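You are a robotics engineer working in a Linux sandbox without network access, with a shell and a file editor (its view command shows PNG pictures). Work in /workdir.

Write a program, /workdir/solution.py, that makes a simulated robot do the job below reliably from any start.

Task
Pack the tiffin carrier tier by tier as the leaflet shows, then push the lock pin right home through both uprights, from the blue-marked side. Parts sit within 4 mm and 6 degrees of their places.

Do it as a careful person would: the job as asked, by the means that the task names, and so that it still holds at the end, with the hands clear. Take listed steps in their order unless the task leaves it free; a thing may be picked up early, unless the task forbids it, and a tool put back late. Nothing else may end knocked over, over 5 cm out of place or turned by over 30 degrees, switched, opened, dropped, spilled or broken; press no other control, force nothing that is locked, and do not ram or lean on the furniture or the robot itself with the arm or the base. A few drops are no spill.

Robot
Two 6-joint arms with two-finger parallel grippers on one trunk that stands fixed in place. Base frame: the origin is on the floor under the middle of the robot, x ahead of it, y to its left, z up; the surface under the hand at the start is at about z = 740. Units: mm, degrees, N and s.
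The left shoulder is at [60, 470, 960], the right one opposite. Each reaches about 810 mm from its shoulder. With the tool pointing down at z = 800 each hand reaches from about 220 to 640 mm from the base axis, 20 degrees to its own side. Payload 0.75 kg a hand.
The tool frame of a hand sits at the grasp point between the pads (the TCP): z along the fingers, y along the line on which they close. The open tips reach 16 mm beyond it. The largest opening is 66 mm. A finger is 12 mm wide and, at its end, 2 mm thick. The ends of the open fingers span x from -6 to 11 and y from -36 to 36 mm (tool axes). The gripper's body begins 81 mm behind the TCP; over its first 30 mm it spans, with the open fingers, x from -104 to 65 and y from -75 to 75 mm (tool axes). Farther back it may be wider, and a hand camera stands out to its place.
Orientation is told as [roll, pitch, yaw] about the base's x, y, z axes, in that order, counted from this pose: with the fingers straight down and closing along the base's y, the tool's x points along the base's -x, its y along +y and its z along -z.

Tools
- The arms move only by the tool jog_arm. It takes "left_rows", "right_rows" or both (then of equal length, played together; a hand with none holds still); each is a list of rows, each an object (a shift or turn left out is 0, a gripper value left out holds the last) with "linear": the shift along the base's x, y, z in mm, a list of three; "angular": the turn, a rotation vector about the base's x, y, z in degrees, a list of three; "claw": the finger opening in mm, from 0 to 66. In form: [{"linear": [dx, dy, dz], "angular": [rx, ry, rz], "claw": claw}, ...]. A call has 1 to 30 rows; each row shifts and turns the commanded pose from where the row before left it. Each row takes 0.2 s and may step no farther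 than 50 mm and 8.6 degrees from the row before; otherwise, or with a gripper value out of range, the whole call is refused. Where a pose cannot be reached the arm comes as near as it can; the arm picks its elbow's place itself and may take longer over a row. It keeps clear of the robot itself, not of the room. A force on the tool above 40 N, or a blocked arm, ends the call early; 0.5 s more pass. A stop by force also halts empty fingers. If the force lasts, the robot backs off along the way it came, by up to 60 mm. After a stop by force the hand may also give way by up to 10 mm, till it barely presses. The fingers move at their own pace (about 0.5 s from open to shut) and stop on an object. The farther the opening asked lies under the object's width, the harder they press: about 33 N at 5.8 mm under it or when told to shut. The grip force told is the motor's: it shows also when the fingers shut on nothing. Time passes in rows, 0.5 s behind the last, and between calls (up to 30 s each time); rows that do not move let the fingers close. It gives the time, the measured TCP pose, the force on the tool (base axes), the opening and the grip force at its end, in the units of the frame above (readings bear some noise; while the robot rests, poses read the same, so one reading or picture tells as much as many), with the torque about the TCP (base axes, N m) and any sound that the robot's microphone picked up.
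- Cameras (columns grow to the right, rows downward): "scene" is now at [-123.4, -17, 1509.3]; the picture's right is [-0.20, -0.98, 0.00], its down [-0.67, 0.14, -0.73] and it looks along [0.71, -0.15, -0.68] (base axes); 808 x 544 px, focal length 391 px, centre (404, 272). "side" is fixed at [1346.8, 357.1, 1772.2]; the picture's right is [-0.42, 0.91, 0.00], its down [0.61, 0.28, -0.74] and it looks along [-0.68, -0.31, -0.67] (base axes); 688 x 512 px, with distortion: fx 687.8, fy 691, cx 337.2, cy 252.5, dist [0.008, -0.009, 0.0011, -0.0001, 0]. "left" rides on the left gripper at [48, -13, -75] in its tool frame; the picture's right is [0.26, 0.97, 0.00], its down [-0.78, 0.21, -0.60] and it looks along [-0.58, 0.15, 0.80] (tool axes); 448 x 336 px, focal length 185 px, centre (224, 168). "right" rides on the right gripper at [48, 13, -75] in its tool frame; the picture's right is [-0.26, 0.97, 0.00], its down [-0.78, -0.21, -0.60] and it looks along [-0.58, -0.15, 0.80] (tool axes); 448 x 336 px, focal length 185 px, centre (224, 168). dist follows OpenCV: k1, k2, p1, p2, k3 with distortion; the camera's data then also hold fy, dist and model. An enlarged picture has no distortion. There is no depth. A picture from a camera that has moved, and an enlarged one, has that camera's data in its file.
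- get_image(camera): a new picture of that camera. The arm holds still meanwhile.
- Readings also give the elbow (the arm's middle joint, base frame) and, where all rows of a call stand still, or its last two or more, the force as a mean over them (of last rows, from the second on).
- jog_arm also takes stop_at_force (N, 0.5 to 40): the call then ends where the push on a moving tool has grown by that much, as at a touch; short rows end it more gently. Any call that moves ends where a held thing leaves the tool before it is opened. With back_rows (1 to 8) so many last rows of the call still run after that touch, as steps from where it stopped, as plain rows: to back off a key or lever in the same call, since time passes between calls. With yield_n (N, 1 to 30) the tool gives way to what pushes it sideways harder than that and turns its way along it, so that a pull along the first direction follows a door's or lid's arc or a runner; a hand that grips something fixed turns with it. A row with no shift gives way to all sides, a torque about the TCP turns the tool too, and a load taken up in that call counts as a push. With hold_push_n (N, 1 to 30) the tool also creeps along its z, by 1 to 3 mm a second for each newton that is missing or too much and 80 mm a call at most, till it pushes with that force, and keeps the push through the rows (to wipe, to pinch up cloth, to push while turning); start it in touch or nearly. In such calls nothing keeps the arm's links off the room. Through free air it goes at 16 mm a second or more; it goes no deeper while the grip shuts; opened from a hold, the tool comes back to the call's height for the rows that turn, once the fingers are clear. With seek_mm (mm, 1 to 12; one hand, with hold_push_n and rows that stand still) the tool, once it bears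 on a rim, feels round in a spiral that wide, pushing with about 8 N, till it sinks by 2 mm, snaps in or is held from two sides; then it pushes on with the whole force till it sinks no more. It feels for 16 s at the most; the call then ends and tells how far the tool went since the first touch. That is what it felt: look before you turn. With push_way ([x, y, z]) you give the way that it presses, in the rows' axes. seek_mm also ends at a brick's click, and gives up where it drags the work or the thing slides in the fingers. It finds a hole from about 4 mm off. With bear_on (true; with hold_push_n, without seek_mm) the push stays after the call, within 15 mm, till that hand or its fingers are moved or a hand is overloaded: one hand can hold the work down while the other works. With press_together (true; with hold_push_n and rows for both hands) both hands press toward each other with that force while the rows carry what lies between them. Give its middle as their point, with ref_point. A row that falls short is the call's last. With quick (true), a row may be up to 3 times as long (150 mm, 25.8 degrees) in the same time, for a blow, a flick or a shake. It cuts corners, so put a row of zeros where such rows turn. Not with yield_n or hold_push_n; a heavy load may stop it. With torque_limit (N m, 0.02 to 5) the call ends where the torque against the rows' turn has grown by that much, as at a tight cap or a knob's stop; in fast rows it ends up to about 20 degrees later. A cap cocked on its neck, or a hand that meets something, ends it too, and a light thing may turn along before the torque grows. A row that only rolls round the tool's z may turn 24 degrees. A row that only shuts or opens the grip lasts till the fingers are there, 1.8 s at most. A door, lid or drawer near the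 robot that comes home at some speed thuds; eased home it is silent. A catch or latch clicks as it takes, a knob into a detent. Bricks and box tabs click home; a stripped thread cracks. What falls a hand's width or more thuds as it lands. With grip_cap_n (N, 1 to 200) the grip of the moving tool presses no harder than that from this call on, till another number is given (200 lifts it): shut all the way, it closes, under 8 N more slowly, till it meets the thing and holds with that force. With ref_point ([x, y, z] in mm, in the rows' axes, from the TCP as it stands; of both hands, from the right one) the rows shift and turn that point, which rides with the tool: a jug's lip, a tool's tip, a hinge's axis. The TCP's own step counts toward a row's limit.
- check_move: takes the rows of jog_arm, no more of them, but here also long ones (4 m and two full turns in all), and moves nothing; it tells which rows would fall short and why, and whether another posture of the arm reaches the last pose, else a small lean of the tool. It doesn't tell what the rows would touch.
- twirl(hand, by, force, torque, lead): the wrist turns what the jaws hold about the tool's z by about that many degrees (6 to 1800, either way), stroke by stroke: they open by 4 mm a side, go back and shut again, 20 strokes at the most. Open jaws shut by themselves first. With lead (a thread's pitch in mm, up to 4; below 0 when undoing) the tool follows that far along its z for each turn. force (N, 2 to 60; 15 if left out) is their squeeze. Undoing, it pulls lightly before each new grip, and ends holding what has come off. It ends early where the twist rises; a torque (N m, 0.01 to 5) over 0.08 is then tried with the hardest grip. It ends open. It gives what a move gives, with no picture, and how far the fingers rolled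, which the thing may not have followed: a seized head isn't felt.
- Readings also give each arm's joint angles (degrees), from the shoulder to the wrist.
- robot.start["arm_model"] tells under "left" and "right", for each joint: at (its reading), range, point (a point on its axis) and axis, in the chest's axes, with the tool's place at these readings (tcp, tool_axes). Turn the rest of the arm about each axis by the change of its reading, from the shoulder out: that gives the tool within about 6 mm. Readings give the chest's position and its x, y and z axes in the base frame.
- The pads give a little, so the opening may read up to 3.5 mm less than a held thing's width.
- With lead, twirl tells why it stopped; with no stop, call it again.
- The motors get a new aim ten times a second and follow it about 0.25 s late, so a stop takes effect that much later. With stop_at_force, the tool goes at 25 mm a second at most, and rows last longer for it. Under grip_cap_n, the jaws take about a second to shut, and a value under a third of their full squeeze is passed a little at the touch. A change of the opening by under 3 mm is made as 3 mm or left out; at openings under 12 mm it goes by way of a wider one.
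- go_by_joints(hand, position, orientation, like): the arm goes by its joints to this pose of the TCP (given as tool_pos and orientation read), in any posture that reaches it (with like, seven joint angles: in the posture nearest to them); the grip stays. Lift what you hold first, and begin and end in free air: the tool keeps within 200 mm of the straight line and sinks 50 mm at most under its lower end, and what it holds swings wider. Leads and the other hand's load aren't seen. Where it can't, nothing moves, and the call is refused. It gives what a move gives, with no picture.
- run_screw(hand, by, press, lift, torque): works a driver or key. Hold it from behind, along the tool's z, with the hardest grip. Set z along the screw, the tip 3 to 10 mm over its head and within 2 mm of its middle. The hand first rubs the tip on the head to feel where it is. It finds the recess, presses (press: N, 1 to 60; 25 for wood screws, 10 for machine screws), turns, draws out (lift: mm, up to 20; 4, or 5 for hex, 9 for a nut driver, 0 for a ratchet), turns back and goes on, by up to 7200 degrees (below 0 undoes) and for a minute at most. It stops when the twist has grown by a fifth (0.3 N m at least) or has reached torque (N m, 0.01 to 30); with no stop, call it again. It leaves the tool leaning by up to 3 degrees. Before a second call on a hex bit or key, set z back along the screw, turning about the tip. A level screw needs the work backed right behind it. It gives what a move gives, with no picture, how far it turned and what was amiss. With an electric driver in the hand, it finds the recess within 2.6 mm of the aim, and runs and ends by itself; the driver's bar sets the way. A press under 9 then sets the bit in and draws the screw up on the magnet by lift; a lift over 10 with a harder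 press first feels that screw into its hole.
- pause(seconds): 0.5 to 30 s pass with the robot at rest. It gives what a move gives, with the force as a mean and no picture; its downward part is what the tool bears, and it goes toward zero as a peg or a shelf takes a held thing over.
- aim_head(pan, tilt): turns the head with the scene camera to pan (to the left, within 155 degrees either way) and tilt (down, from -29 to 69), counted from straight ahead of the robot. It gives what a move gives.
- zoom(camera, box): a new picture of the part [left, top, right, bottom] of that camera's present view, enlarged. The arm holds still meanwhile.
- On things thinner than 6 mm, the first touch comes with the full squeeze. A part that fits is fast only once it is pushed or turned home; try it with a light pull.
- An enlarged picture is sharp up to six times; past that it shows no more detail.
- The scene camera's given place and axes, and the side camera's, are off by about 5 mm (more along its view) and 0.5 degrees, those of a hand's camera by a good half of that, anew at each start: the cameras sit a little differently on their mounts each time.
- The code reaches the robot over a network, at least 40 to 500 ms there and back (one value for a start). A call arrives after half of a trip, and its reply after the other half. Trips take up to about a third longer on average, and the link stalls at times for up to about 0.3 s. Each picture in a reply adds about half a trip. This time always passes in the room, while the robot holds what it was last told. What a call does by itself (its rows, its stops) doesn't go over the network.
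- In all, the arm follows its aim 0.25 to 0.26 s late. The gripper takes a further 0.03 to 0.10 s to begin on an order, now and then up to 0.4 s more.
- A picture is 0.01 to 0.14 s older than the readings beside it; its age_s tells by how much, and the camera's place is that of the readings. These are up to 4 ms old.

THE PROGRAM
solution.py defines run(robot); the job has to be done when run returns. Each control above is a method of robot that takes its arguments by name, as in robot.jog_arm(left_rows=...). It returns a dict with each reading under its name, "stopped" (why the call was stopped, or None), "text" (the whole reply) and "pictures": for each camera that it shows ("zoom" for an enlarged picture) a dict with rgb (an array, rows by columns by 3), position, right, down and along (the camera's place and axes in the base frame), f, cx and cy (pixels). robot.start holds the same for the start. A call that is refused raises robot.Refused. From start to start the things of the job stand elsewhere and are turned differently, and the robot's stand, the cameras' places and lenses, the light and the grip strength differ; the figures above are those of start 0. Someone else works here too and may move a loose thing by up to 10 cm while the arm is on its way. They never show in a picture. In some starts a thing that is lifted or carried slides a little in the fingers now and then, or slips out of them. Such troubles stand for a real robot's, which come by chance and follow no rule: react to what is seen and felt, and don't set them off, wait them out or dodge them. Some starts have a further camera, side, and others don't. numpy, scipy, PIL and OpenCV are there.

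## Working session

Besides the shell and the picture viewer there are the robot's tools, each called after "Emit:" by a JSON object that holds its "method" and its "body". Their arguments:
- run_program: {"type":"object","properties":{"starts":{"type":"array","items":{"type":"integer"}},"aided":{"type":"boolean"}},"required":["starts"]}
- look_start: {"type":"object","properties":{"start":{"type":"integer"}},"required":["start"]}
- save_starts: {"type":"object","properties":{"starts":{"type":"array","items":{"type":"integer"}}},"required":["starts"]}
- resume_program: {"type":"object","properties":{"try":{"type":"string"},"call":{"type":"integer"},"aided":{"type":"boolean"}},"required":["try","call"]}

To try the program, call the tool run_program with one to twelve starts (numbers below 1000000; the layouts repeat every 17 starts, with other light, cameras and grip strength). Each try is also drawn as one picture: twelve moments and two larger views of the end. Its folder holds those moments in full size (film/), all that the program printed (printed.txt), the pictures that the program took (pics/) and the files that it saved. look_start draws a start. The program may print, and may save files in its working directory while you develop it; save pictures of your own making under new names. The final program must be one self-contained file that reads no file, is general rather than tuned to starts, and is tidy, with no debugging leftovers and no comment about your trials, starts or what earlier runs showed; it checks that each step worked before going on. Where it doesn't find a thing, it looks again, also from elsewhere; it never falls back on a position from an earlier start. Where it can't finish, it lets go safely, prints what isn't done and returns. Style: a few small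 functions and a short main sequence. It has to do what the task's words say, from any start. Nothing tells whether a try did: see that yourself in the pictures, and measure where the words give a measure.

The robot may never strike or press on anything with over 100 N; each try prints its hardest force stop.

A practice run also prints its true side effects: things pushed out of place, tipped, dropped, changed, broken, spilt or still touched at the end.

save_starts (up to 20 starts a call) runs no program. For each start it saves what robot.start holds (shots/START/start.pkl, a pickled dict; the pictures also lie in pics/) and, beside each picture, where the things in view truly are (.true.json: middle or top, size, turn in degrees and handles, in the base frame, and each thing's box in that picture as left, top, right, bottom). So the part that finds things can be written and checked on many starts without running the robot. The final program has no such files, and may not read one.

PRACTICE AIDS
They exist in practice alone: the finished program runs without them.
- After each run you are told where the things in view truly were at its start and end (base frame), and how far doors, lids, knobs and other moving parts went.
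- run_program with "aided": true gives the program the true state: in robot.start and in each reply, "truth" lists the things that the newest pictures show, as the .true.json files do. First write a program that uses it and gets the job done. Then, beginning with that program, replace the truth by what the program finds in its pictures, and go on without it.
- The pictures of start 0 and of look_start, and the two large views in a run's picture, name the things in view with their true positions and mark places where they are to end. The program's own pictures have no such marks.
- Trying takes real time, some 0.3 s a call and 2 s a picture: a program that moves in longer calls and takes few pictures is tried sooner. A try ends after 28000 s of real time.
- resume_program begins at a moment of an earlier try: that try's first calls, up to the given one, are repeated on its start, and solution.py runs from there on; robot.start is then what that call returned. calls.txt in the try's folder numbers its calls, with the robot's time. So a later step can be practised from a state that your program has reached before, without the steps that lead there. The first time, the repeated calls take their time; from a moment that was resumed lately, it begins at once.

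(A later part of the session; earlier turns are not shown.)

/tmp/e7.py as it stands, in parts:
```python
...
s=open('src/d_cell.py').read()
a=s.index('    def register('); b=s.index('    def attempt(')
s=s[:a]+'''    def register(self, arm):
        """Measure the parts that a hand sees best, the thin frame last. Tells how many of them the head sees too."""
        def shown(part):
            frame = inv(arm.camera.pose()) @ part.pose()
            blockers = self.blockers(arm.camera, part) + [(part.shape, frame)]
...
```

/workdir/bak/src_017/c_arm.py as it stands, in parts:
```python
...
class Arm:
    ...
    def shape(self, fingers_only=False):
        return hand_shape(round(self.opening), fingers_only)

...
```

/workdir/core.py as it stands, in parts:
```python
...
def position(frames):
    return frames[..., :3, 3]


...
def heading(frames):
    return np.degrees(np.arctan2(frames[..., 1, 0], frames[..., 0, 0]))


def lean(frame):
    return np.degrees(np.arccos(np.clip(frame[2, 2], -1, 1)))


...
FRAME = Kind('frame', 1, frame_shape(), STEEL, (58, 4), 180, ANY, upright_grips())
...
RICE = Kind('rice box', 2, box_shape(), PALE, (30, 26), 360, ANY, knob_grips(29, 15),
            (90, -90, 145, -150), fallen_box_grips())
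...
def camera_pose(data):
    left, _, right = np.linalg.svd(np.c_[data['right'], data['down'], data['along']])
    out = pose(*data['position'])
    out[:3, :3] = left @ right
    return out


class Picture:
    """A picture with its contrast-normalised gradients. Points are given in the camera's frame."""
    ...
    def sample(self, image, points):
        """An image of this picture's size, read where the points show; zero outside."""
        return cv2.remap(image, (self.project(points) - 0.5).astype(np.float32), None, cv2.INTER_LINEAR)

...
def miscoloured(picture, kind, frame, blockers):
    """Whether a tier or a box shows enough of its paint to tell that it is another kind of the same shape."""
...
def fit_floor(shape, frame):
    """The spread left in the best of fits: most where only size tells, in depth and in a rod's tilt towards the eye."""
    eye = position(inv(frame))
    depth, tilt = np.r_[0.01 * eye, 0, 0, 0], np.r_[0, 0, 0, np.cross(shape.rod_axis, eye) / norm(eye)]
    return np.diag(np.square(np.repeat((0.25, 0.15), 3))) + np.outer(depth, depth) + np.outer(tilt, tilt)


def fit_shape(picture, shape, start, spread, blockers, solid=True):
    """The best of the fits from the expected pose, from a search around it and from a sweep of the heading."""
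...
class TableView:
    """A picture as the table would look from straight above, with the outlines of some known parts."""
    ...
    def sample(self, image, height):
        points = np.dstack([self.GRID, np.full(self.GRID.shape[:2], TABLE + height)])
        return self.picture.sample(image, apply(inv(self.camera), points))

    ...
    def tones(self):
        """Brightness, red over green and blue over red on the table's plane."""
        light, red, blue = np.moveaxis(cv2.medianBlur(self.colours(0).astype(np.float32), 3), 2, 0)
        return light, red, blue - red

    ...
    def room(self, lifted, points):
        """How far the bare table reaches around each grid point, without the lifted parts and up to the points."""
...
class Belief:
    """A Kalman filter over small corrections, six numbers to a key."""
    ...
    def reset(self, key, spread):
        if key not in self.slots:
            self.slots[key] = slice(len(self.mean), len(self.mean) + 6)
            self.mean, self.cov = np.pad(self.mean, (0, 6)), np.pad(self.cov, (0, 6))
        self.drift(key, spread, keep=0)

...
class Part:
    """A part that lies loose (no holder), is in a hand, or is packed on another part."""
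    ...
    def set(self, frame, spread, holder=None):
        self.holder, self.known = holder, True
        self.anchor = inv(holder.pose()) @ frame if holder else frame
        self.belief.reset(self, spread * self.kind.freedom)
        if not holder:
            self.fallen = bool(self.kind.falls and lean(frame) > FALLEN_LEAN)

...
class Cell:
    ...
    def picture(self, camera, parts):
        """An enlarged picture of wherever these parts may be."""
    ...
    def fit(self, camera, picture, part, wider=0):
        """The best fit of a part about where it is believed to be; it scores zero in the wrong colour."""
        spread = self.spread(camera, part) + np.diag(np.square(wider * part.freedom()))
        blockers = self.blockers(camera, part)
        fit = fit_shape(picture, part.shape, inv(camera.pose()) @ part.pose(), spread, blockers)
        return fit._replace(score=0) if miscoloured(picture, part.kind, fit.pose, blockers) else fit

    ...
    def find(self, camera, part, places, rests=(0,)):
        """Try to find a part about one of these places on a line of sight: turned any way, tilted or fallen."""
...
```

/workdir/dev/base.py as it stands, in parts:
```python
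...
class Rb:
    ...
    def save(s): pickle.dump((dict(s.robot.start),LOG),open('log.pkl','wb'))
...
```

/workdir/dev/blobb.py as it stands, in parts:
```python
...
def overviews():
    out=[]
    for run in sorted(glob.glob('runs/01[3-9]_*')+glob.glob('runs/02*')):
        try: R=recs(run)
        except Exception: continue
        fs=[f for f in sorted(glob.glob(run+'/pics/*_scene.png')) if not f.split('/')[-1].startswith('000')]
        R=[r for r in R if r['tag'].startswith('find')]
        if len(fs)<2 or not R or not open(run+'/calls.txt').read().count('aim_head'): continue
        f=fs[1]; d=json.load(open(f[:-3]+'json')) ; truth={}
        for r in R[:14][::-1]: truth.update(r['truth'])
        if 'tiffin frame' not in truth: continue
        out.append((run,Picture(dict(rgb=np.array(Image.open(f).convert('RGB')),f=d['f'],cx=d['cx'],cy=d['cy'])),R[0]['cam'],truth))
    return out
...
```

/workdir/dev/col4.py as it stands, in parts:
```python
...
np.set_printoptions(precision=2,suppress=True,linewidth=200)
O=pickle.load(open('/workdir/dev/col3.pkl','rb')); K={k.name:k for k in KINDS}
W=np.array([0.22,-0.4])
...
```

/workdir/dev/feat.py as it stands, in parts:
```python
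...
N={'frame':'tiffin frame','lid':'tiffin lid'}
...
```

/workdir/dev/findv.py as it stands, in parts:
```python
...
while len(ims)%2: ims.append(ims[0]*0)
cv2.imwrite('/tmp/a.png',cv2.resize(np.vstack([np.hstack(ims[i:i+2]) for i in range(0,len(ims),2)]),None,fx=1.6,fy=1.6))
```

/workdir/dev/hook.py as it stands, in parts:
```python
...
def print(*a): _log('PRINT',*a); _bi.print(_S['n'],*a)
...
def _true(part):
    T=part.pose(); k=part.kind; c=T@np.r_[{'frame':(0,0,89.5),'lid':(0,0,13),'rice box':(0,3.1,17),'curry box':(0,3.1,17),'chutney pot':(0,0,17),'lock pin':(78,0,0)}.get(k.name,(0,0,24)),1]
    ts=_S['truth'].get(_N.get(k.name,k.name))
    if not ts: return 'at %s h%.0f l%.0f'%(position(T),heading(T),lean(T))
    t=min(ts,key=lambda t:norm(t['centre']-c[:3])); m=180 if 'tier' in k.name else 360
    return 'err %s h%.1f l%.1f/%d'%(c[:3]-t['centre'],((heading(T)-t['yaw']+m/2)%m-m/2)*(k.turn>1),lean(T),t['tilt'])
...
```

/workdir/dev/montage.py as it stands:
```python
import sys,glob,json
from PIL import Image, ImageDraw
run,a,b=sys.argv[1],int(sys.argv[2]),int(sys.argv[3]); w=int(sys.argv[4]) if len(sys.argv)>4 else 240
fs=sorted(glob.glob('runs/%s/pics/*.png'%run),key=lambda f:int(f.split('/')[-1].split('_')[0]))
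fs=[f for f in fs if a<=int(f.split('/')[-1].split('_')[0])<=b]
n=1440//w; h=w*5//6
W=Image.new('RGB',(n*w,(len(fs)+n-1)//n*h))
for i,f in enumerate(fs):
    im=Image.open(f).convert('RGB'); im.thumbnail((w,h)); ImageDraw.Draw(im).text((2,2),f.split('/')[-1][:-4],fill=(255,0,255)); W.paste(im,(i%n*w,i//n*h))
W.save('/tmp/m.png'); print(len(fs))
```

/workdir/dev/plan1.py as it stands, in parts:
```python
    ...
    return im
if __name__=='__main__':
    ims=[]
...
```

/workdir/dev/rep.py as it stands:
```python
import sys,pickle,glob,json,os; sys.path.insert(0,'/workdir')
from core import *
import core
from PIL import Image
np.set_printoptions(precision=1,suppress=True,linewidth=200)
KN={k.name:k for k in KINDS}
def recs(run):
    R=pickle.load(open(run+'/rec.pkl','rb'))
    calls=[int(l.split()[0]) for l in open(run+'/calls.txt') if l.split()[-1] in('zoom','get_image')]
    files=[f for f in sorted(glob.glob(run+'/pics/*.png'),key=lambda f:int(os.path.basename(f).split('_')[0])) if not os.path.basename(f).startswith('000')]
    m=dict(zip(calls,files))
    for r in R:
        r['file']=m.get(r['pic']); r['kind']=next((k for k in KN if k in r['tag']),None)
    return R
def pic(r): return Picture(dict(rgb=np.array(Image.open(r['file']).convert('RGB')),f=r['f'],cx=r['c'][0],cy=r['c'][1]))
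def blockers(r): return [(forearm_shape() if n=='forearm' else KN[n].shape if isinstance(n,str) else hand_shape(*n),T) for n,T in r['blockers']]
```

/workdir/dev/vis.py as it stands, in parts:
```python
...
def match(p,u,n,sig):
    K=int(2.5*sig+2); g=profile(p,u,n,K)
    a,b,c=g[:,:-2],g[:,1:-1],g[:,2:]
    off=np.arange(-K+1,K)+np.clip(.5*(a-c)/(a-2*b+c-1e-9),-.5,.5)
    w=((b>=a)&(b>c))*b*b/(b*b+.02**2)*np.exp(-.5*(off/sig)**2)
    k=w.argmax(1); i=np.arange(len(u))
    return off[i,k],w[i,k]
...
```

```bash
cd /workdir && cat > dev/refind.py <<'EOF'
import sys; sys.path.insert(0,'/workdir/dev')
from rep import *
def load(run,n):
    f=glob.glob('/workdir/runs/%s/pics/%03d_*.png'%(run,n))[0]; d=json.load(open(f[:-4]+'.json')); d['rgb']=np.array(Image.open(f).convert('RGB')); return d
def cell_for(d,kind):
    c=object.__new__(Cell); c.belief=Belief(); c.robot=None; P=Picture(d)
    cam=object.__new__(Camera); cam.name='scene'; cam.belief=c.belief; cam.arm=None; cam.mount=camera_pose(d); cam.lens=P; cam.zoom=lambda *a:P
    c.belief.reset(cam,(4,4,7,.4,.4,.4)); c.stock=[Part(kind,c.belief)]; c.frame=Part(FRAME,c.belief); c.arms=[]; c.blockers=lambda *a:[]; c.refuted=[]
    return c,cam,P
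if __name__=='__main__':
  for n in (323,331):
    d=load('053_start234',n); c,cam,P=cell_for(d,RICE)
    mid=camera_pose(d)@np.r_[(P.size/2-P.centre)/P.focal,1,0]; o=position(camera_pose(d)); spot=o+mid[:3]*(759-o[2])/mid[2]; print('spot',spot)
    a0=c.attempt
    def att(camera,picture,part,start):
        r=a0(camera,picture,part,start); raw=fit_shape(picture,part.shape,r.fit.pose,np.eye(6)*.2+fit_floor(part.shape,r.fit.pose),[])
        print('  ',position(start),'h%.0f l%.0f'%(heading(start),lean(start)),'-> %.2f raw %.2f'%(r.score,raw.score),position(r.pose),'h%.0f l%.0f'%(heading(r.pose),lean(r.pose)),miscoloured(picture,RICE,r.fit.pose,[])); return r
    c.attempt=att
    print(n,c.find(cam,c.stock[0],np.array([[spot[0],spot[1],745.]])))
EOF
python3 dev/refind.py
```

```text
spot [ 576.  -360.8  759. ]
   [ 571.7 -360.1  745. ] h173 l0 -> 0.45 raw 0.52 [ 575.7 -361.7  745. ] h177 l3 False
   [ 551.  -343.5  745. ] h104 l0 -> 0.23 raw 0.23 [ 556.8 -342.1  745. ] h101 l1 False
   [ 563.6 -358.4  745. ] h147 l0 -> 0.26 raw 0.27 [ 566.1 -358.7  745. ] h147 l2 False
   [ 571.7 -360.1  745. ] h173 l8 -> 0.52 raw 0.54 [ 575.2 -362.   745. ] h176 l5 False
   [ 562.3 -364.9  745. ] h171 l23 -> 0.52 raw 0.54 [ 575.3 -362.2  745. ] h176 l6 False
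   [ 576.  -368.1  745. ] h-178 l16 -> 0.51 raw 0.53 [ 575.4 -362.3  745. ] h176 l6 False
   [ 553.4 -352.5  745. ] h166 l25 -> 0.53 raw 0.55 [ 575.8 -361.8  745. ] h175 l7 False
   [ 585.5 -366.8  745. ] h-176 l23 -> 0.51 raw 0.53 [ 575.4 -362.3  745. ] h176 l6 False
   [ 575.8 -361.8  745. ] h175 l7 -> 0.54 raw 0.55 [ 575.9 -361.9  745. ] h175 l7 False
   [ 575.9 -361.9  745. ] h175 l7 -> 0.54 raw 0.56 [ 575.9 -361.9  745. ] h175 l7 False
   [ 575.9 -361.9  745. ] h175 l7 -> 0.54 raw 0.55 [ 575.9 -361.9  745. ] h175 l7 False
323 False
spot [ 576.  -360.7  759. ]
   [ 571.7 -360.   745. ] h173 l0 -> 0.44 raw 0.52 [ 575.8 -361.7  745. ] h177 l3 False
   [ 559.6 -354.4  745. ] h130 l0 -> 0.24 raw 0.27 [ 562.2 -355.1  745. ] h133 l1 False
   [ 555.6 -344.3  745. ] h104 l0 -> 0.23 raw 0.23 [ 557.1 -343.3  745. ] h103 l1 False
   [ 562.3 -361.3  745. ] h172 l18 -> 0.52 raw 0.54 [ 575.3 -362.1  745. ] h176 l6 False
   [ 576.  -364.5  745. ] h-178 l8 -> 0.51 raw 0.53 [ 575.4 -362.2  745. ] h176 l6 False
   [ 566.9 -352.   745. ] h174 l18 -> 0.52 raw 0.54 [ 575.2 -362.   745. ] h176 l6 False
   [ 553.4 -352.4  745. ] h166 l25 -> 0.55 raw 0.56 [ 575.7 -361.9  745. ] h175 l7 False
   [ 585.5 -366.7  745. ] h-176 l23 -> 0.51 raw 0.53 [ 575.4 -362.3  745. ] h176 l6 False
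   [ 575.7 -361.9  745. ] h175 l7 -> 0.54 raw 0.56 [ 575.9 -361.9  745. ] h175 l7 False
   [ 575.7 -361.9  745. ] h175 l7 -> 0.54 raw 0.56 [ 575.9 -361.9  745. ] h175 l7 False
   [ 575.7 -361.9  745. ] h175 l7 -> 0.54 raw 0.56 [ 575.9 -361.9  745. ] h175 l7 False
331 False
```

View /workdir/runs/053_start234/pics/331_zoom.png

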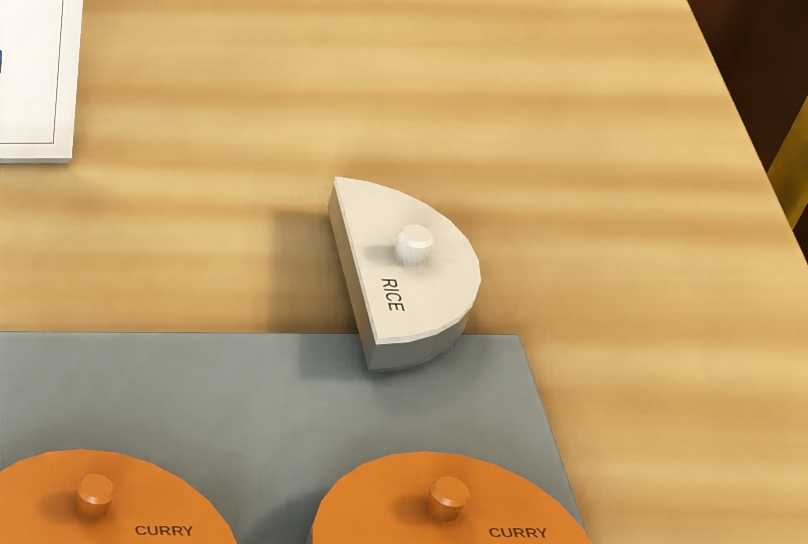

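```bash
cd /workdir && python3 dev/montage.py 053_start234 340 385 180
```

```text
33
```

View /tmp/m.png

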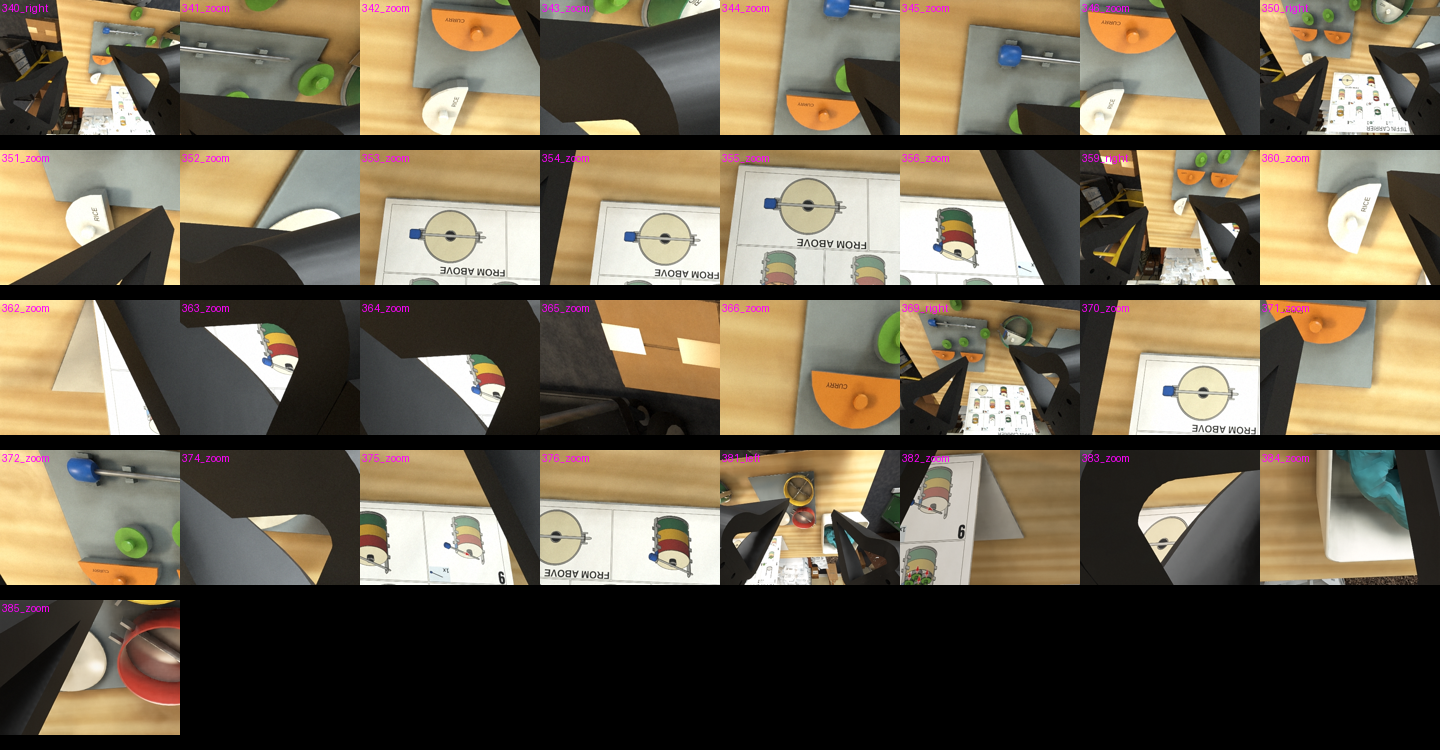

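```bash
cd /workdir && cat > dev/finddist.py <<'EOF'
import sys,re; sys.path.insert(0,'/workdir/dev')
from rep import *
from feat import N
import collections
T=collections.defaultdict(list);F=collections.defaultdict(list)
for run in sorted(glob.glob('runs/0[345]*')):
    try: R=pickle.load(open(run+'/rec.pkl','rb'))
    except Exception: continue
    for r in R:
        m=re.match(r'find (scene|left|right) ([a-z ]+) \[(.*?)\]',r['tag'])
        if not m: continue
        if not r['truth']: continue
        k=m[2]; ts=r['truth'].get(N.get(k,k)) or []
        P=r['cam']@r['pose']; c=(P@np.r_[{'frame':(0,0,89.5),'lid':(0,0,13),'rice box':(0,3.1,17),'curry box':(0,3.1,17),'chutney pot':(0,0,17),'lock pin':(78,0,0)}.get(k,(0,0,24)),1])[:3]
        true=any(norm(t['centre']-c)<30 for t in ts)
        (T if true else F)[k,m[1]=='scene'].append((r['score'],run[5:],r['pic'],r['ok']))
for k in sorted(set(T)|set(F)):
    t=sorted(x[0] for x in T[k]); f=sorted((x[0] for x in F[k]),reverse=True)
    print(k,'true',len(t),' '.join('%.2f'%x for x in t[:8]),'| med %.2f'%np.median(t or [0]),'| false',len(f),' '.join('%.2f'%x for x in f[:12]))
EOF
python3 dev/finddist.py; python3 - <<'EOF'
import sys; sys.path.insert(0,'/workdir/dev')
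from refind import *
for n in (351,360):
    d=load('053_start234',n); c,cam,P=cell_for(d,RICE)
    mid=camera_pose(d)@np.r_[(P.size/2-P.centre)/P.focal,1,0]; o=position(camera_pose(d)); spot=o+mid[:3]*(759-o[2])/mid[2]
    S=[]; a0=c.attempt
    def att(*a): S.append(a0(*a)); return S[-1]
    c.attempt=att; print(n,c.find(cam,c.stock[0],np.array([[spot[0],spot[1],745.]])),sorted([(round(float(s.score),2),s.fit.count) for s in S])[-4:],len(RICE.shape.points))
EOF
```

```text
('chutney pot', False) true 5 0.72 0.79 0.80 0.81 0.92 | med 0.80 | false 3 0.62 0.57 0.43
('chutney pot', True) true 472 0.42 0.55 0.55 0.56 0.56 0.56 0.56 0.57 | med 0.72 | false 85 0.60 0.60 0.59 0.58 0.57 0.55 0.55 0.53 0.53 0.53 0.53 0.52
('curry box', False) true 7 0.74 0.75 0.78 0.78 0.79 0.81 0.83 | med 0.78 | false 15 0.64 0.63 0.55 0.54 0.47 0.47 0.46 0.43 0.38 0.37 0.29 0.28
('curry box', True) true 227 0.52 0.54 0.54 0.54 0.55 0.58 0.59 0.59 | med 0.78 | false 117 0.90 0.85 0.82 0.75 0.64 0.64 0.62 0.59 0.57 0.56 0.56 0.55
('frame', False) true 3 0.72 0.76 0.79 | med 0.76 | false 207 0.77 0.76 0.73 0.73 0.71 0.71 0.71 0.69 0.68 0.68 0.67 0.67
('frame', True) true 71 0.72 0.72 0.72 0.73 0.73 0.73 0.74 0.74 | med 0.77 | false 268 0.58 0.47 0.47 0.46 0.46 0.46 0.46 0.46 0.46 0.46 0.45 0.45
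('green tier', False) true 10 0.70 0.71 0.76 0.80 0.85 0.87 0.88 0.89 | med 0.86 | false 14 0.57 0.49 0.43 0.43 0.38 0.38 0.36 0.36 0.33 0.27 0.27 0.24
('green tier', True) true 112 0.68 0.69 0.70 0.74 0.76 0.76 0.77 0.77 | med 0.82 | false 3 0.31 0.31 0.29
('lid', False) true 3 0.83 0.87 0.88 | med 0.87 | false 52 0.51 0.47 0.46 0.46 0.45 0.44 0.41 0.40 0.40 0.39 0.38 0.38
('lid', True) true 107 0.80 0.82 0.83 0.84 0.84 0.84 0.85 0.85 | med 0.87 | false 15 0.53 0.49 0.42 0.42 0.40 0.32 0.30 0.26 0.25 0.23 0.23 0.23
('lock pin', False) true 2 0.76 0.76 | med 0.76 | false 5 0.71 0.62 0.52 0.47 0.45
('lock pin', True) true 103 0.69 0.71 0.71 0.71 0.71 0.71 0.71 0.72 | med 0.78 | false 2 0.83 0.74
('red tier', False) true 4 0.76 0.78 0.79 0.83 | med 0.78 | false 6 0.52 0.50 0.47 0.42 0.38 0.27
('red tier', True) true 104 0.73 0.74 0.74 0.74 0.74 0.74 0.75 0.75 | med 0.80 | false 0 
('rice box', False) true 9 0.61 0.66 0.69 0.69 0.71 0.73 0.74 0.80 | med 0.71 | false 51 0.86 0.81 0.80 0.64 0.63 0.62 0.61 0.47 0.46 0.46 0.45 0.45
('rice box', True) true 230 0.55 0.56 0.56 0.56 0.57 0.57 0.57 0.57 | med 0.70 | false 122 0.82 0.70 0.63 0.62 0.62 0.62 0.62 0.62 0.62 0.61 0.60 0.60
('yellow tier', False) true 5 0.69 0.71 0.72 0.79 0.84 | med 0.72 | false 55 0.53 0.51 0.50 0.50 0.49 0.49 0.48 0.48 0.47 0.47 0.46 0.45
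('yellow tier', True) true 108 0.77 0.77 0.77 0.77 0.78 0.78 0.78 0.79 | med 0.82 | false 6 0.40 0.31 0.31 0.30 0.30 0.24
351 False [(0.43, 168), (0.43, 168), (0.43, 168), (0.43, 169)] 238
360 False [(0.55, 159), (0.55, 159), (0.55, 159), (0.55, 159)] 238
```

```bash
cd /workdir && cat > dev/room2.py <<'EOF'
import sys; sys.path.insert(0,'/workdir/dev')
from rep import *
def view(run):
    f=sorted(glob.glob('/workdir/runs/'+run+'/pics/*_scene.png'),key=lambda f:int(os.path.basename(f).split('_')[0]))[:3][-1]
    d=json.load(open(f[:-4]+'.json')); d['rgb']=np.array(Image.open(f).convert('RGB'))
    return TableView(Picture(d),camera_pose(d),[])
def draw(v,mask,name):
    im=v.sample(v.picture.rgb,0).clip(0,255).astype(np.uint8).copy()
    im[mask.astype(np.uint8)>cv2.erode(mask.astype(np.uint8),np.ones((3,3)))]=(255,0,255)
    im=np.ascontiguousarray(im[::-1,::-1]); cv2.putText(im,name,(3,14),0,.5,(0,255,255)); return im
def sheet(ims,n=3):
    while len(ims)%n: ims.append(ims[0]*0)
    Image.fromarray(np.vstack([np.hstack(ims[i:i+n]) for i in range(0,len(ims),n)])).save('/tmp/a.png')
if __name__=='__main__':
    ims=[]
    for run in sys.argv[1:]:
        v=view(run); ims.append(draw(v,v.room([],np.zeros((0,3)))>21,run))
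    sheet(ims)
EOF
python3 dev/room2.py $(cd runs; ls -d 053_*) 052_start205 052_start208 052_start204
```

```text
(no output)
```

View /tmp/a.png

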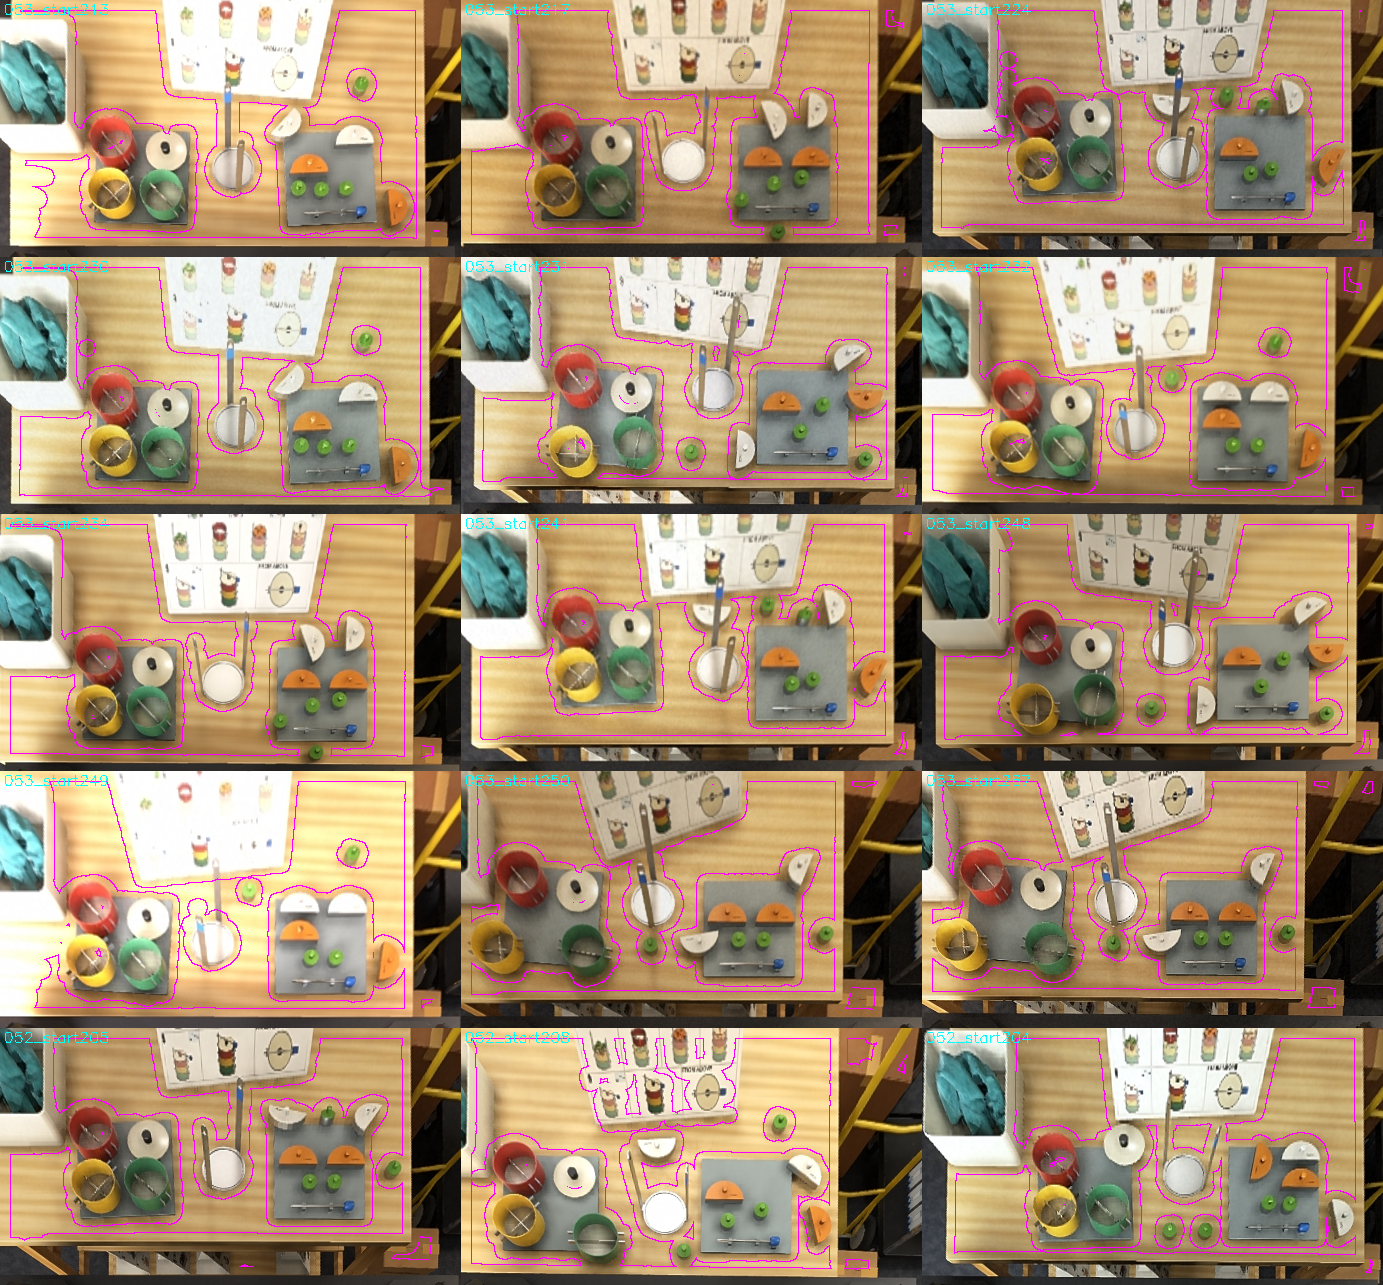

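```bash
cd /workdir && cp -r src bak/src_052 && cat dev/ed.py && sed -n 1,30p src/a_geometry.py && cat > dev/edges.py <<'EOF'
import sys; sys.path.insert(0,'/workdir/dev')
from room2 import *
from multiprocessing import Pool
def bare(v):
    light, red, cool = v.tones()
    b = (light > -0.85) & (abs(red) < 0.25) & (cool > -0.43) & (cool < 0.32 + 0.3 * np.maximum(light, 0))
    return b & (cv2.morphologyEx(light, cv2.MORPH_GRADIENT, np.ones((3, 3))) < 0.3)
def edges(v):
    wood=v.GRID[bare(v)]; out=[]
    for side in (180,90,-90):
        angles=np.radians(side+np.arange(-10,11)); ways=np.c_[np.cos(angles),np.sin(angles)]; steps=np.arange(-1200,1200,3.)
        beyond=np.array([len(wood)-np.searchsorted(np.sort(wood@w),steps) for w in ways])
        score=(beyond[:,:-8]-2*beyond[:,4:-4]+beyond[:,8:])/4-beyond[:,4:-4]/60
        w,s=np.unravel_index(score.argmax(),score.shape); out.append((w-10,steps[s+4],score.max()))
    return out
def one(f):
    d=json.load(open(f[:-4]+'.json')); d['rgb']=np.array(Image.open(f).convert('RGB'))
    return edges(TableView(Picture(d),camera_pose(d),[]))
if __name__=='__main__':
    F=[]
    for run in sorted(glob.glob('runs/0[2-9]*')):
        F+=sorted(glob.glob(run+'/pics/*_scene.png'),key=lambda f:int(os.path.basename(f).split('_')[0]))[2:][:4]
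    with Pool(2) as p: O=np.array(p.map(one,F,8))
    pickle.dump((F,O),open('/tmp/edges.pkl','wb'))
    L=np.array([int(f.split('start')[1].split('/')[0].split('_')[0])%17 for f in F])
    for l in range(17):
        o=O[L==l]; print(l,len(o),' | '.join('a %d..%d d %d..%d..%d s %d'%(o[:,k,0].min(),o[:,k,0].max(),o[:,k,1].min(),np.median(o[:,k,1]),o[:,k,1].max(),o[:,k,2].min()) for k in range(3)))
EOF
time python3 dev/edges.py
```

```text
def sub(p,pairs):
    p='/workdir/'+p; s=open(p).read()
    for a,b in pairs:
        assert s.count(a)==1,(p,a[:60],s.count(a)); s=s.replace(a,b)
    open(p,'w').write(s)
def block(p,start,end,new):
    p='/workdir/'+p; s=open(p).read(); assert s.count(start)==1,(start,s.count(start)); i=s.index(start); j=s.index(end,i+1) if end else len(s); open(p,'w').write(s[:i]+new+s[j:])
"""Pack the tiffin carrier tier by tier and lock it with its pin.

Parts are found by colour and measured by fitting their edges in the pictures.
One Kalman filter holds their poses together with the errors of the arms and
cameras, so every close look also corrects the reach. Units: mm and degrees.
"""
from collections import namedtuple
from functools import lru_cache
from itertools import product

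import cv2
import numpy as np
from numpy.lib.stride_tricks import sliding_window_view
from numpy.linalg import inv, norm, solve
from scipy.spatial import ConvexHull
from scipy.spatial.transform import Rotation

TABLE, TRUNK_X, FALLEN_LEAN = 740.0, 60.0, 55.0
DOWN = np.diag([-1.0, 1.0, -1.0, 1.0])


class Trouble(Exception):
    """A step did not work out, but may after a new look."""


class Stuck(Exception):
    """The job cannot be finished."""


# ---------------------------------------------------------------------- poses
0 57 a 0..1 d -282..-273..-261 s 241 | a -1..2 d 588..603..621 s 47 | a -1..0 d 630..639..657 s 92
1 65 a -1..0 d -324..-315..-222 s 123 | a 0..0 d 693..693..693 s 45 | a 0..1 d 534..537..555 s 116
2 38 a -1..0 d -279..-276..-267 s 232 | a 0..0 d 654..664..678 s 64 | a -1..0 d 576..585..603 s 142
3 62 a -1..1 d -285..-273..-264 s 242 | a 0..1 d 471..657..669 s 40 | a -1..0 d 588..597..606 s 147
4 44 a -1..0 d -228..-225..-210 s 284 | a -2..0 d 654..693..705 s 73 | a 0..0 d 426..453..465 s 125
5 56 a 0..0 d -285..-273..-261 s 237 | a 0..0 d 582..693..693 s 49 | a 0..1 d 492..499..516 s 130
6 47 a -1..0 d -231..-222..-210 s 328 | a 0..0 d 591..693..693 s 60 | a -1..0 d 486..492..513 s 97
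7 51 a -1..1 d -285..-276..-264 s 274 | a -1..1 d 654..660..678 s 86 | a 0..0 d 591..594..612 s 147
8 46 a 0..1 d -276..-273..-267 s 211 | a 0..0 d 693..693..693 s 82 | a 0..1 d 486..501..510 s 130
9 40 a 0..1 d -237..-225..-210 s 325 | a -1..1 d 648..657..669 s 52 | a 0..0 d 576..594..618 s 157
10 48 a -1..1 d -282..-274..-267 s 256 | a -1..1 d 630..654..663 s 82 | a 0..1 d 585..600..612 s 154
11 42 a -1..1 d -231..-225..-216 s 321 | a -1..0 d 552..693..693 s 62 | a 0..0 d 537..549..561 s 149
12 60 a 0..1 d -282..-273..-267 s 227 | a -4..2 d 618..693..717 s 68 | a -1..1 d 438..453..465 s 120
13 40 a 0..1 d -234..-220..-213 s 325 | a -1..0 d 693..693..696 s 103 | a -1..1 d 528..546..555 s 140
14 51 a 0..1 d -288..-273..-261 s 234 | a 0..0 d 594..693..693 s 69 | a 0..1 d 486..495..504 s 135
15 40 a 0..1 d -243..-225..-216 s 273 | a -1..0 d 597..693..693 s 65 | a 0..1 d 492..501..507 s 90
16 44 a 0..1 d -231..-228..-222 s 331 | a 0..1 d 594..603..615 s 95 | a -1..1 d 633..654..660 s 167
real	1m34.651s
user	2m9.084s
sys	0m12.318s
```

```bash
cd /workdir && python3 - <<'EOF'
import sys; sys.path.insert(0,'/workdir/dev')
from edges import *
F,O=pickle.load(open('/tmp/edges.pkl','rb')); L=np.array([int(f.split('start')[1].split('/')[0].split('_')[0])%17 for f in F])
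ims=[]
for f,o,l in zip(F,O,L):
    m=np.median(O[L==l],axis=0)
    if abs(o[0,1]-m[0,1])>18 or abs(o[2,1]-m[2,1])>24 or o[1,1]<m[1,1]-120:
        print(f,o[:,:2].tolist())
        d=json.load(open(f[:-4]+'.json')); d['rgb']=np.array(Image.open(f).convert('RGB')); v=TableView(Picture(d),camera_pose(d),[])
        if len(ims)<9: ims.append(draw(v,bare(v),f[5:17]))
sheet(ims)
EOF
```

```text
runs/024_start1/pics/009_scene.png [[0.0, -228.0], [0.0, 693.0], [0.0, 537.0]]
runs/024_start1/pics/046_scene.png [[0.0, -228.0], [0.0, 693.0], [0.0, 537.0]]
runs/031_start71/pics/011_scene.png [[0.0, -267.0], [0.0, 471.0], [0.0, 597.0]]
runs/031_start71/pics/096_scene.png [[0.0, -267.0], [0.0, 471.0], [0.0, 597.0]]
runs/031_start71/pics/190_scene.png [[0.0, -267.0], [0.0, 471.0], [0.0, 597.0]]
runs/031_start71/pics/268_scene.png [[0.0, -267.0], [0.0, 471.0], [0.0, 597.0]]
runs/032_start86/pics/011_scene.png [[0.0, -228.0], [0.0, 693.0], [0.0, 552.0]]
runs/032_start86/pics/081_scene.png [[0.0, -228.0], [0.0, 693.0], [0.0, 552.0]]
runs/032_start86/pics/192_scene.png [[0.0, -228.0], [0.0, 693.0], [0.0, 552.0]]
runs/032_start86/pics/270_scene.png [[0.0, -228.0], [0.0, 693.0], [0.0, 552.0]]
runs/040_start120/pics/081_scene.png [[0.0, -222.0], [0.0, 693.0], [0.0, 552.0]]
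runs/040_start120/pics/175_scene.png [[0.0, -222.0], [0.0, 693.0], [0.0, 552.0]]
runs/040_start123/pics/011_scene.png [[0.0, -222.0], [-2.0, 705.0], [0.0, 426.0]]
runs/040_start123/pics/085_scene.png [[0.0, -222.0], [-2.0, 705.0], [0.0, 426.0]]
runs/040_start123/pics/120_scene.png [[0.0, -222.0], [-2.0, 705.0], [0.0, 426.0]]
runs/040_start123/pics/168_scene.png [[0.0, -222.0], [-2.0, 705.0], [0.0, 426.0]]
runs/048_start171/pics/011_scene.png [[0.0, -225.0], [0.0, 693.0], [0.0, 546.0]]
runs/048_start171/pics/073_scene.png [[0.0, -225.0], [0.0, 693.0], [0.0, 546.0]]
runs/048_start171/pics/112_scene.png [[0.0, -225.0], [0.0, 693.0], [0.0, 546.0]]
runs/048_start171/pics/161_scene.png [[0.0, -225.0], [0.0, 693.0], [0.0, 546.0]]
runs/053_start249/pics/011_scene.png [[0.0, -225.0], [0.0, 552.0], [0.0, 546.0]]
runs/053_start249/pics/076_scene.png [[0.0, -225.0], [0.0, 552.0], [0.0, 546.0]]
runs/053_start249/pics/120_scene.png [[0.0, -225.0], [0.0, 552.0], [0.0, 546.0]]
runs/053_start249/pics/175_scene.png [[0.0, -225.0], [-1.0, 564.0], [0.0, 546.0]]
```

View /tmp/a.png

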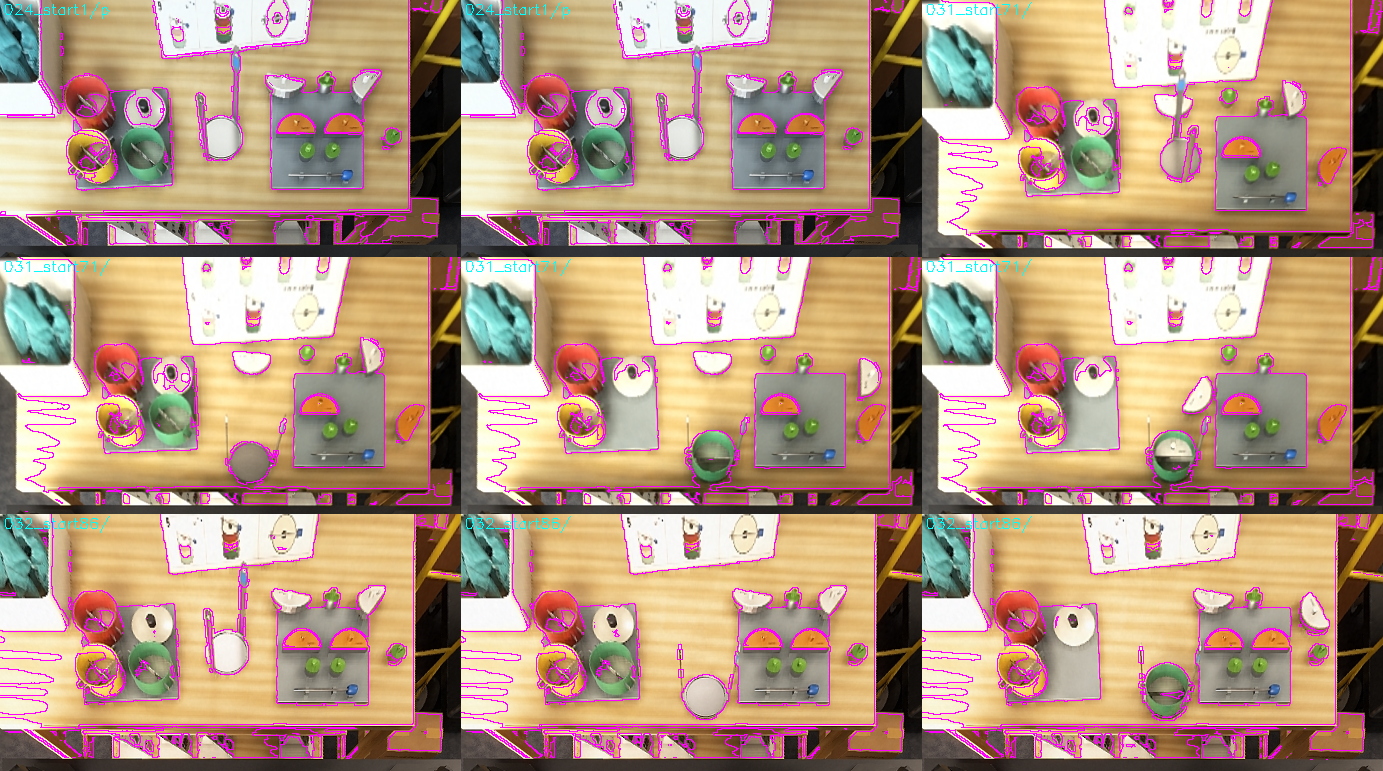

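```bash
cd /workdir && cat > dev/edges.py <<'EOF'
import sys; sys.path.insert(0,'/workdir/dev')
from room2 import *
from multiprocessing import Pool
def bare(v):
    light, red, cool = v.tones()
    b = (light > -0.85) & (abs(red) < 0.25) & (cool > -0.43) & (cool < 0.32 + 0.3 * np.maximum(light, 0))
    return b & (cv2.morphologyEx(light, cv2.MORPH_GRADIENT, np.ones((3, 3))) < 0.3)
def edges(b,k=11,pen=60):
    wood=TableView.GRID[cv2.morphologyEx(np.uint8(b),cv2.MORPH_OPEN,np.ones((k,k)))>0]; out=[]
    for side in (180,90,-90):
        angles=np.radians(side+np.arange(-10,11)); ways=np.c_[np.cos(angles),np.sin(angles)]; steps=np.arange(-1200,1200,3.)
        beyond=np.array([len(wood)-np.searchsorted(np.sort(wood@w),steps) for w in ways])
        score=(beyond[:,:-8]-2*beyond[:,4:-4]+beyond[:,8:])/4-beyond[:,4:-4]/pen
        w,s=np.unravel_index(score.argmax(),score.shape); second=score[:,abs(np.arange(score.shape[1])-s)>12].max(); out.append((w-10,steps[s+4],score.max()-second))
    return out
def mask(f):
    d=json.load(open(f[:-4]+'.json')); d['rgb']=np.array(Image.open(f).convert('RGB'))
    return bare(TableView(Picture(d),camera_pose(d),[]))
def one(a): return edges(*a)
if __name__=='__main__':
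    if not os.path.exists('/tmp/masks.pkl'):
        F=[]
        for run in sorted(glob.glob('runs/0[2-9]*')):
            F+=sorted(glob.glob(run+'/pics/*_scene.png'),key=lambda f:int(os.path.basename(f).split('_')[0]))[2:][:7:3]
        with Pool(2) as p: pickle.dump((F,p.map(mask,F,8)),open('/tmp/masks.pkl','wb'))
    F,M=pickle.load(open('/tmp/masks.pkl','rb'))
    with Pool(2) as p: O=np.array(p.map(one,[(m,int(sys.argv[1]),int(sys.argv[2])) for m in M],8))
    pickle.dump((F,O),open('/tmp/edges.pkl','wb'))
    L=np.array([int(f.split('start')[1].split('/')[0].split('_')[0])%17 for f in F])
    for l in range(17):
        o=O[L==l]; print(l,len(o),' | '.join('a %d..%d d %d..%d..%d margin %d'%(o[:,k,0].min(),o[:,k,0].max(),o[:,k,1].min(),np.median(o[:,k,1]),o[:,k,1].max(),o[:,k,2].min()) for k in range(3)))
EOF
time python3 dev/edges.py 11 60
```

```text
0 30 a 0..1 d -282..-273..-264 margin 230 | a -10..2 d 588..607..645 margin 0 | a -1..0 d 630..639..657 margin 39
1 41 a -1..0 d -327..-315..-303 margin 140 | a -3..0 d 567..693..693 margin 20 | a 0..1 d 534..537..555 margin 52
2 19 a 0..0 d -279..-276..-264 margin 222 | a 0..0 d 654..660..678 margin 13 | a -1..0 d 576..582..603 margin 84
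3 41 a -1..1 d -285..-273..-264 margin 174 | a -2..2 d 471..651..669 margin 5 | a -1..0 d 588..597..606 margin 52
4 27 a -1..0 d -228..-225..-210 margin 215 | a -2..2 d 618..693..705 margin 1 | a 0..0 d 423..453..465 margin 86
5 37 a 0..1 d -285..-273..-261 margin 87 | a -6..0 d 633..693..693 margin 3 | a 0..1 d 492..498..516 margin 53
6 30 a -1..0 d -231..-223..-210 margin 238 | a 0..0 d 591..693..693 margin 27 | a -1..0 d 486..492..513 margin 42
7 27 a -1..1 d -282..-276..-264 margin 221 | a -1..1 d 654..660..678 margin 28 | a 0..0 d 591..594..612 margin 65
8 26 a 0..1 d -276..-273..-267 margin 146 | a 0..0 d 693..693..693 margin 5 | a 0..1 d 486..501..510 margin 89
9 21 a 0..1 d -237..-225..-210 margin 245 | a -1..3 d 603..657..669 margin 3 | a 0..0 d 576..594..618 margin 101
10 35 a -1..1 d -282..-276..-267 margin 184 | a -1..1 d 639..654..660 margin 37 | a -1..1 d 585..600..612 margin 79
11 24 a -1..1 d -231..-225..-216 margin 259 | a -1..0 d 552..693..693 margin 9 | a 0..0 d 534..547..561 margin 111
12 40 a 0..1 d -282..-273..-267 margin 136 | a -4..2 d 618..693..723 margin 2 | a 0..1 d 438..453..465 margin 65
13 22 a 0..1 d -234..-219..-213 margin 266 | a -1..0 d 693..693..696 margin 60 | a -1..1 d 528..546..555 margin 98
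14 32 a 0..1 d -288..-276..-261 margin 162 | a -3..3 d 552..693..693 margin 2 | a 0..1 d 486..495..504 margin 64
15 22 a 0..1 d -243..-225..-213 margin 209 | a -3..0 d 609..693..693 margin 4 | a 0..1 d 492..501..507 margin 37
16 24 a 0..1 d -231..-228..-222 margin 243 | a 0..1 d 594..606..615 margin 45 | a -1..1 d 633..654..660 margin 103
real	0m50.038s
user	1m16.011s
sys	0m5.969s
```

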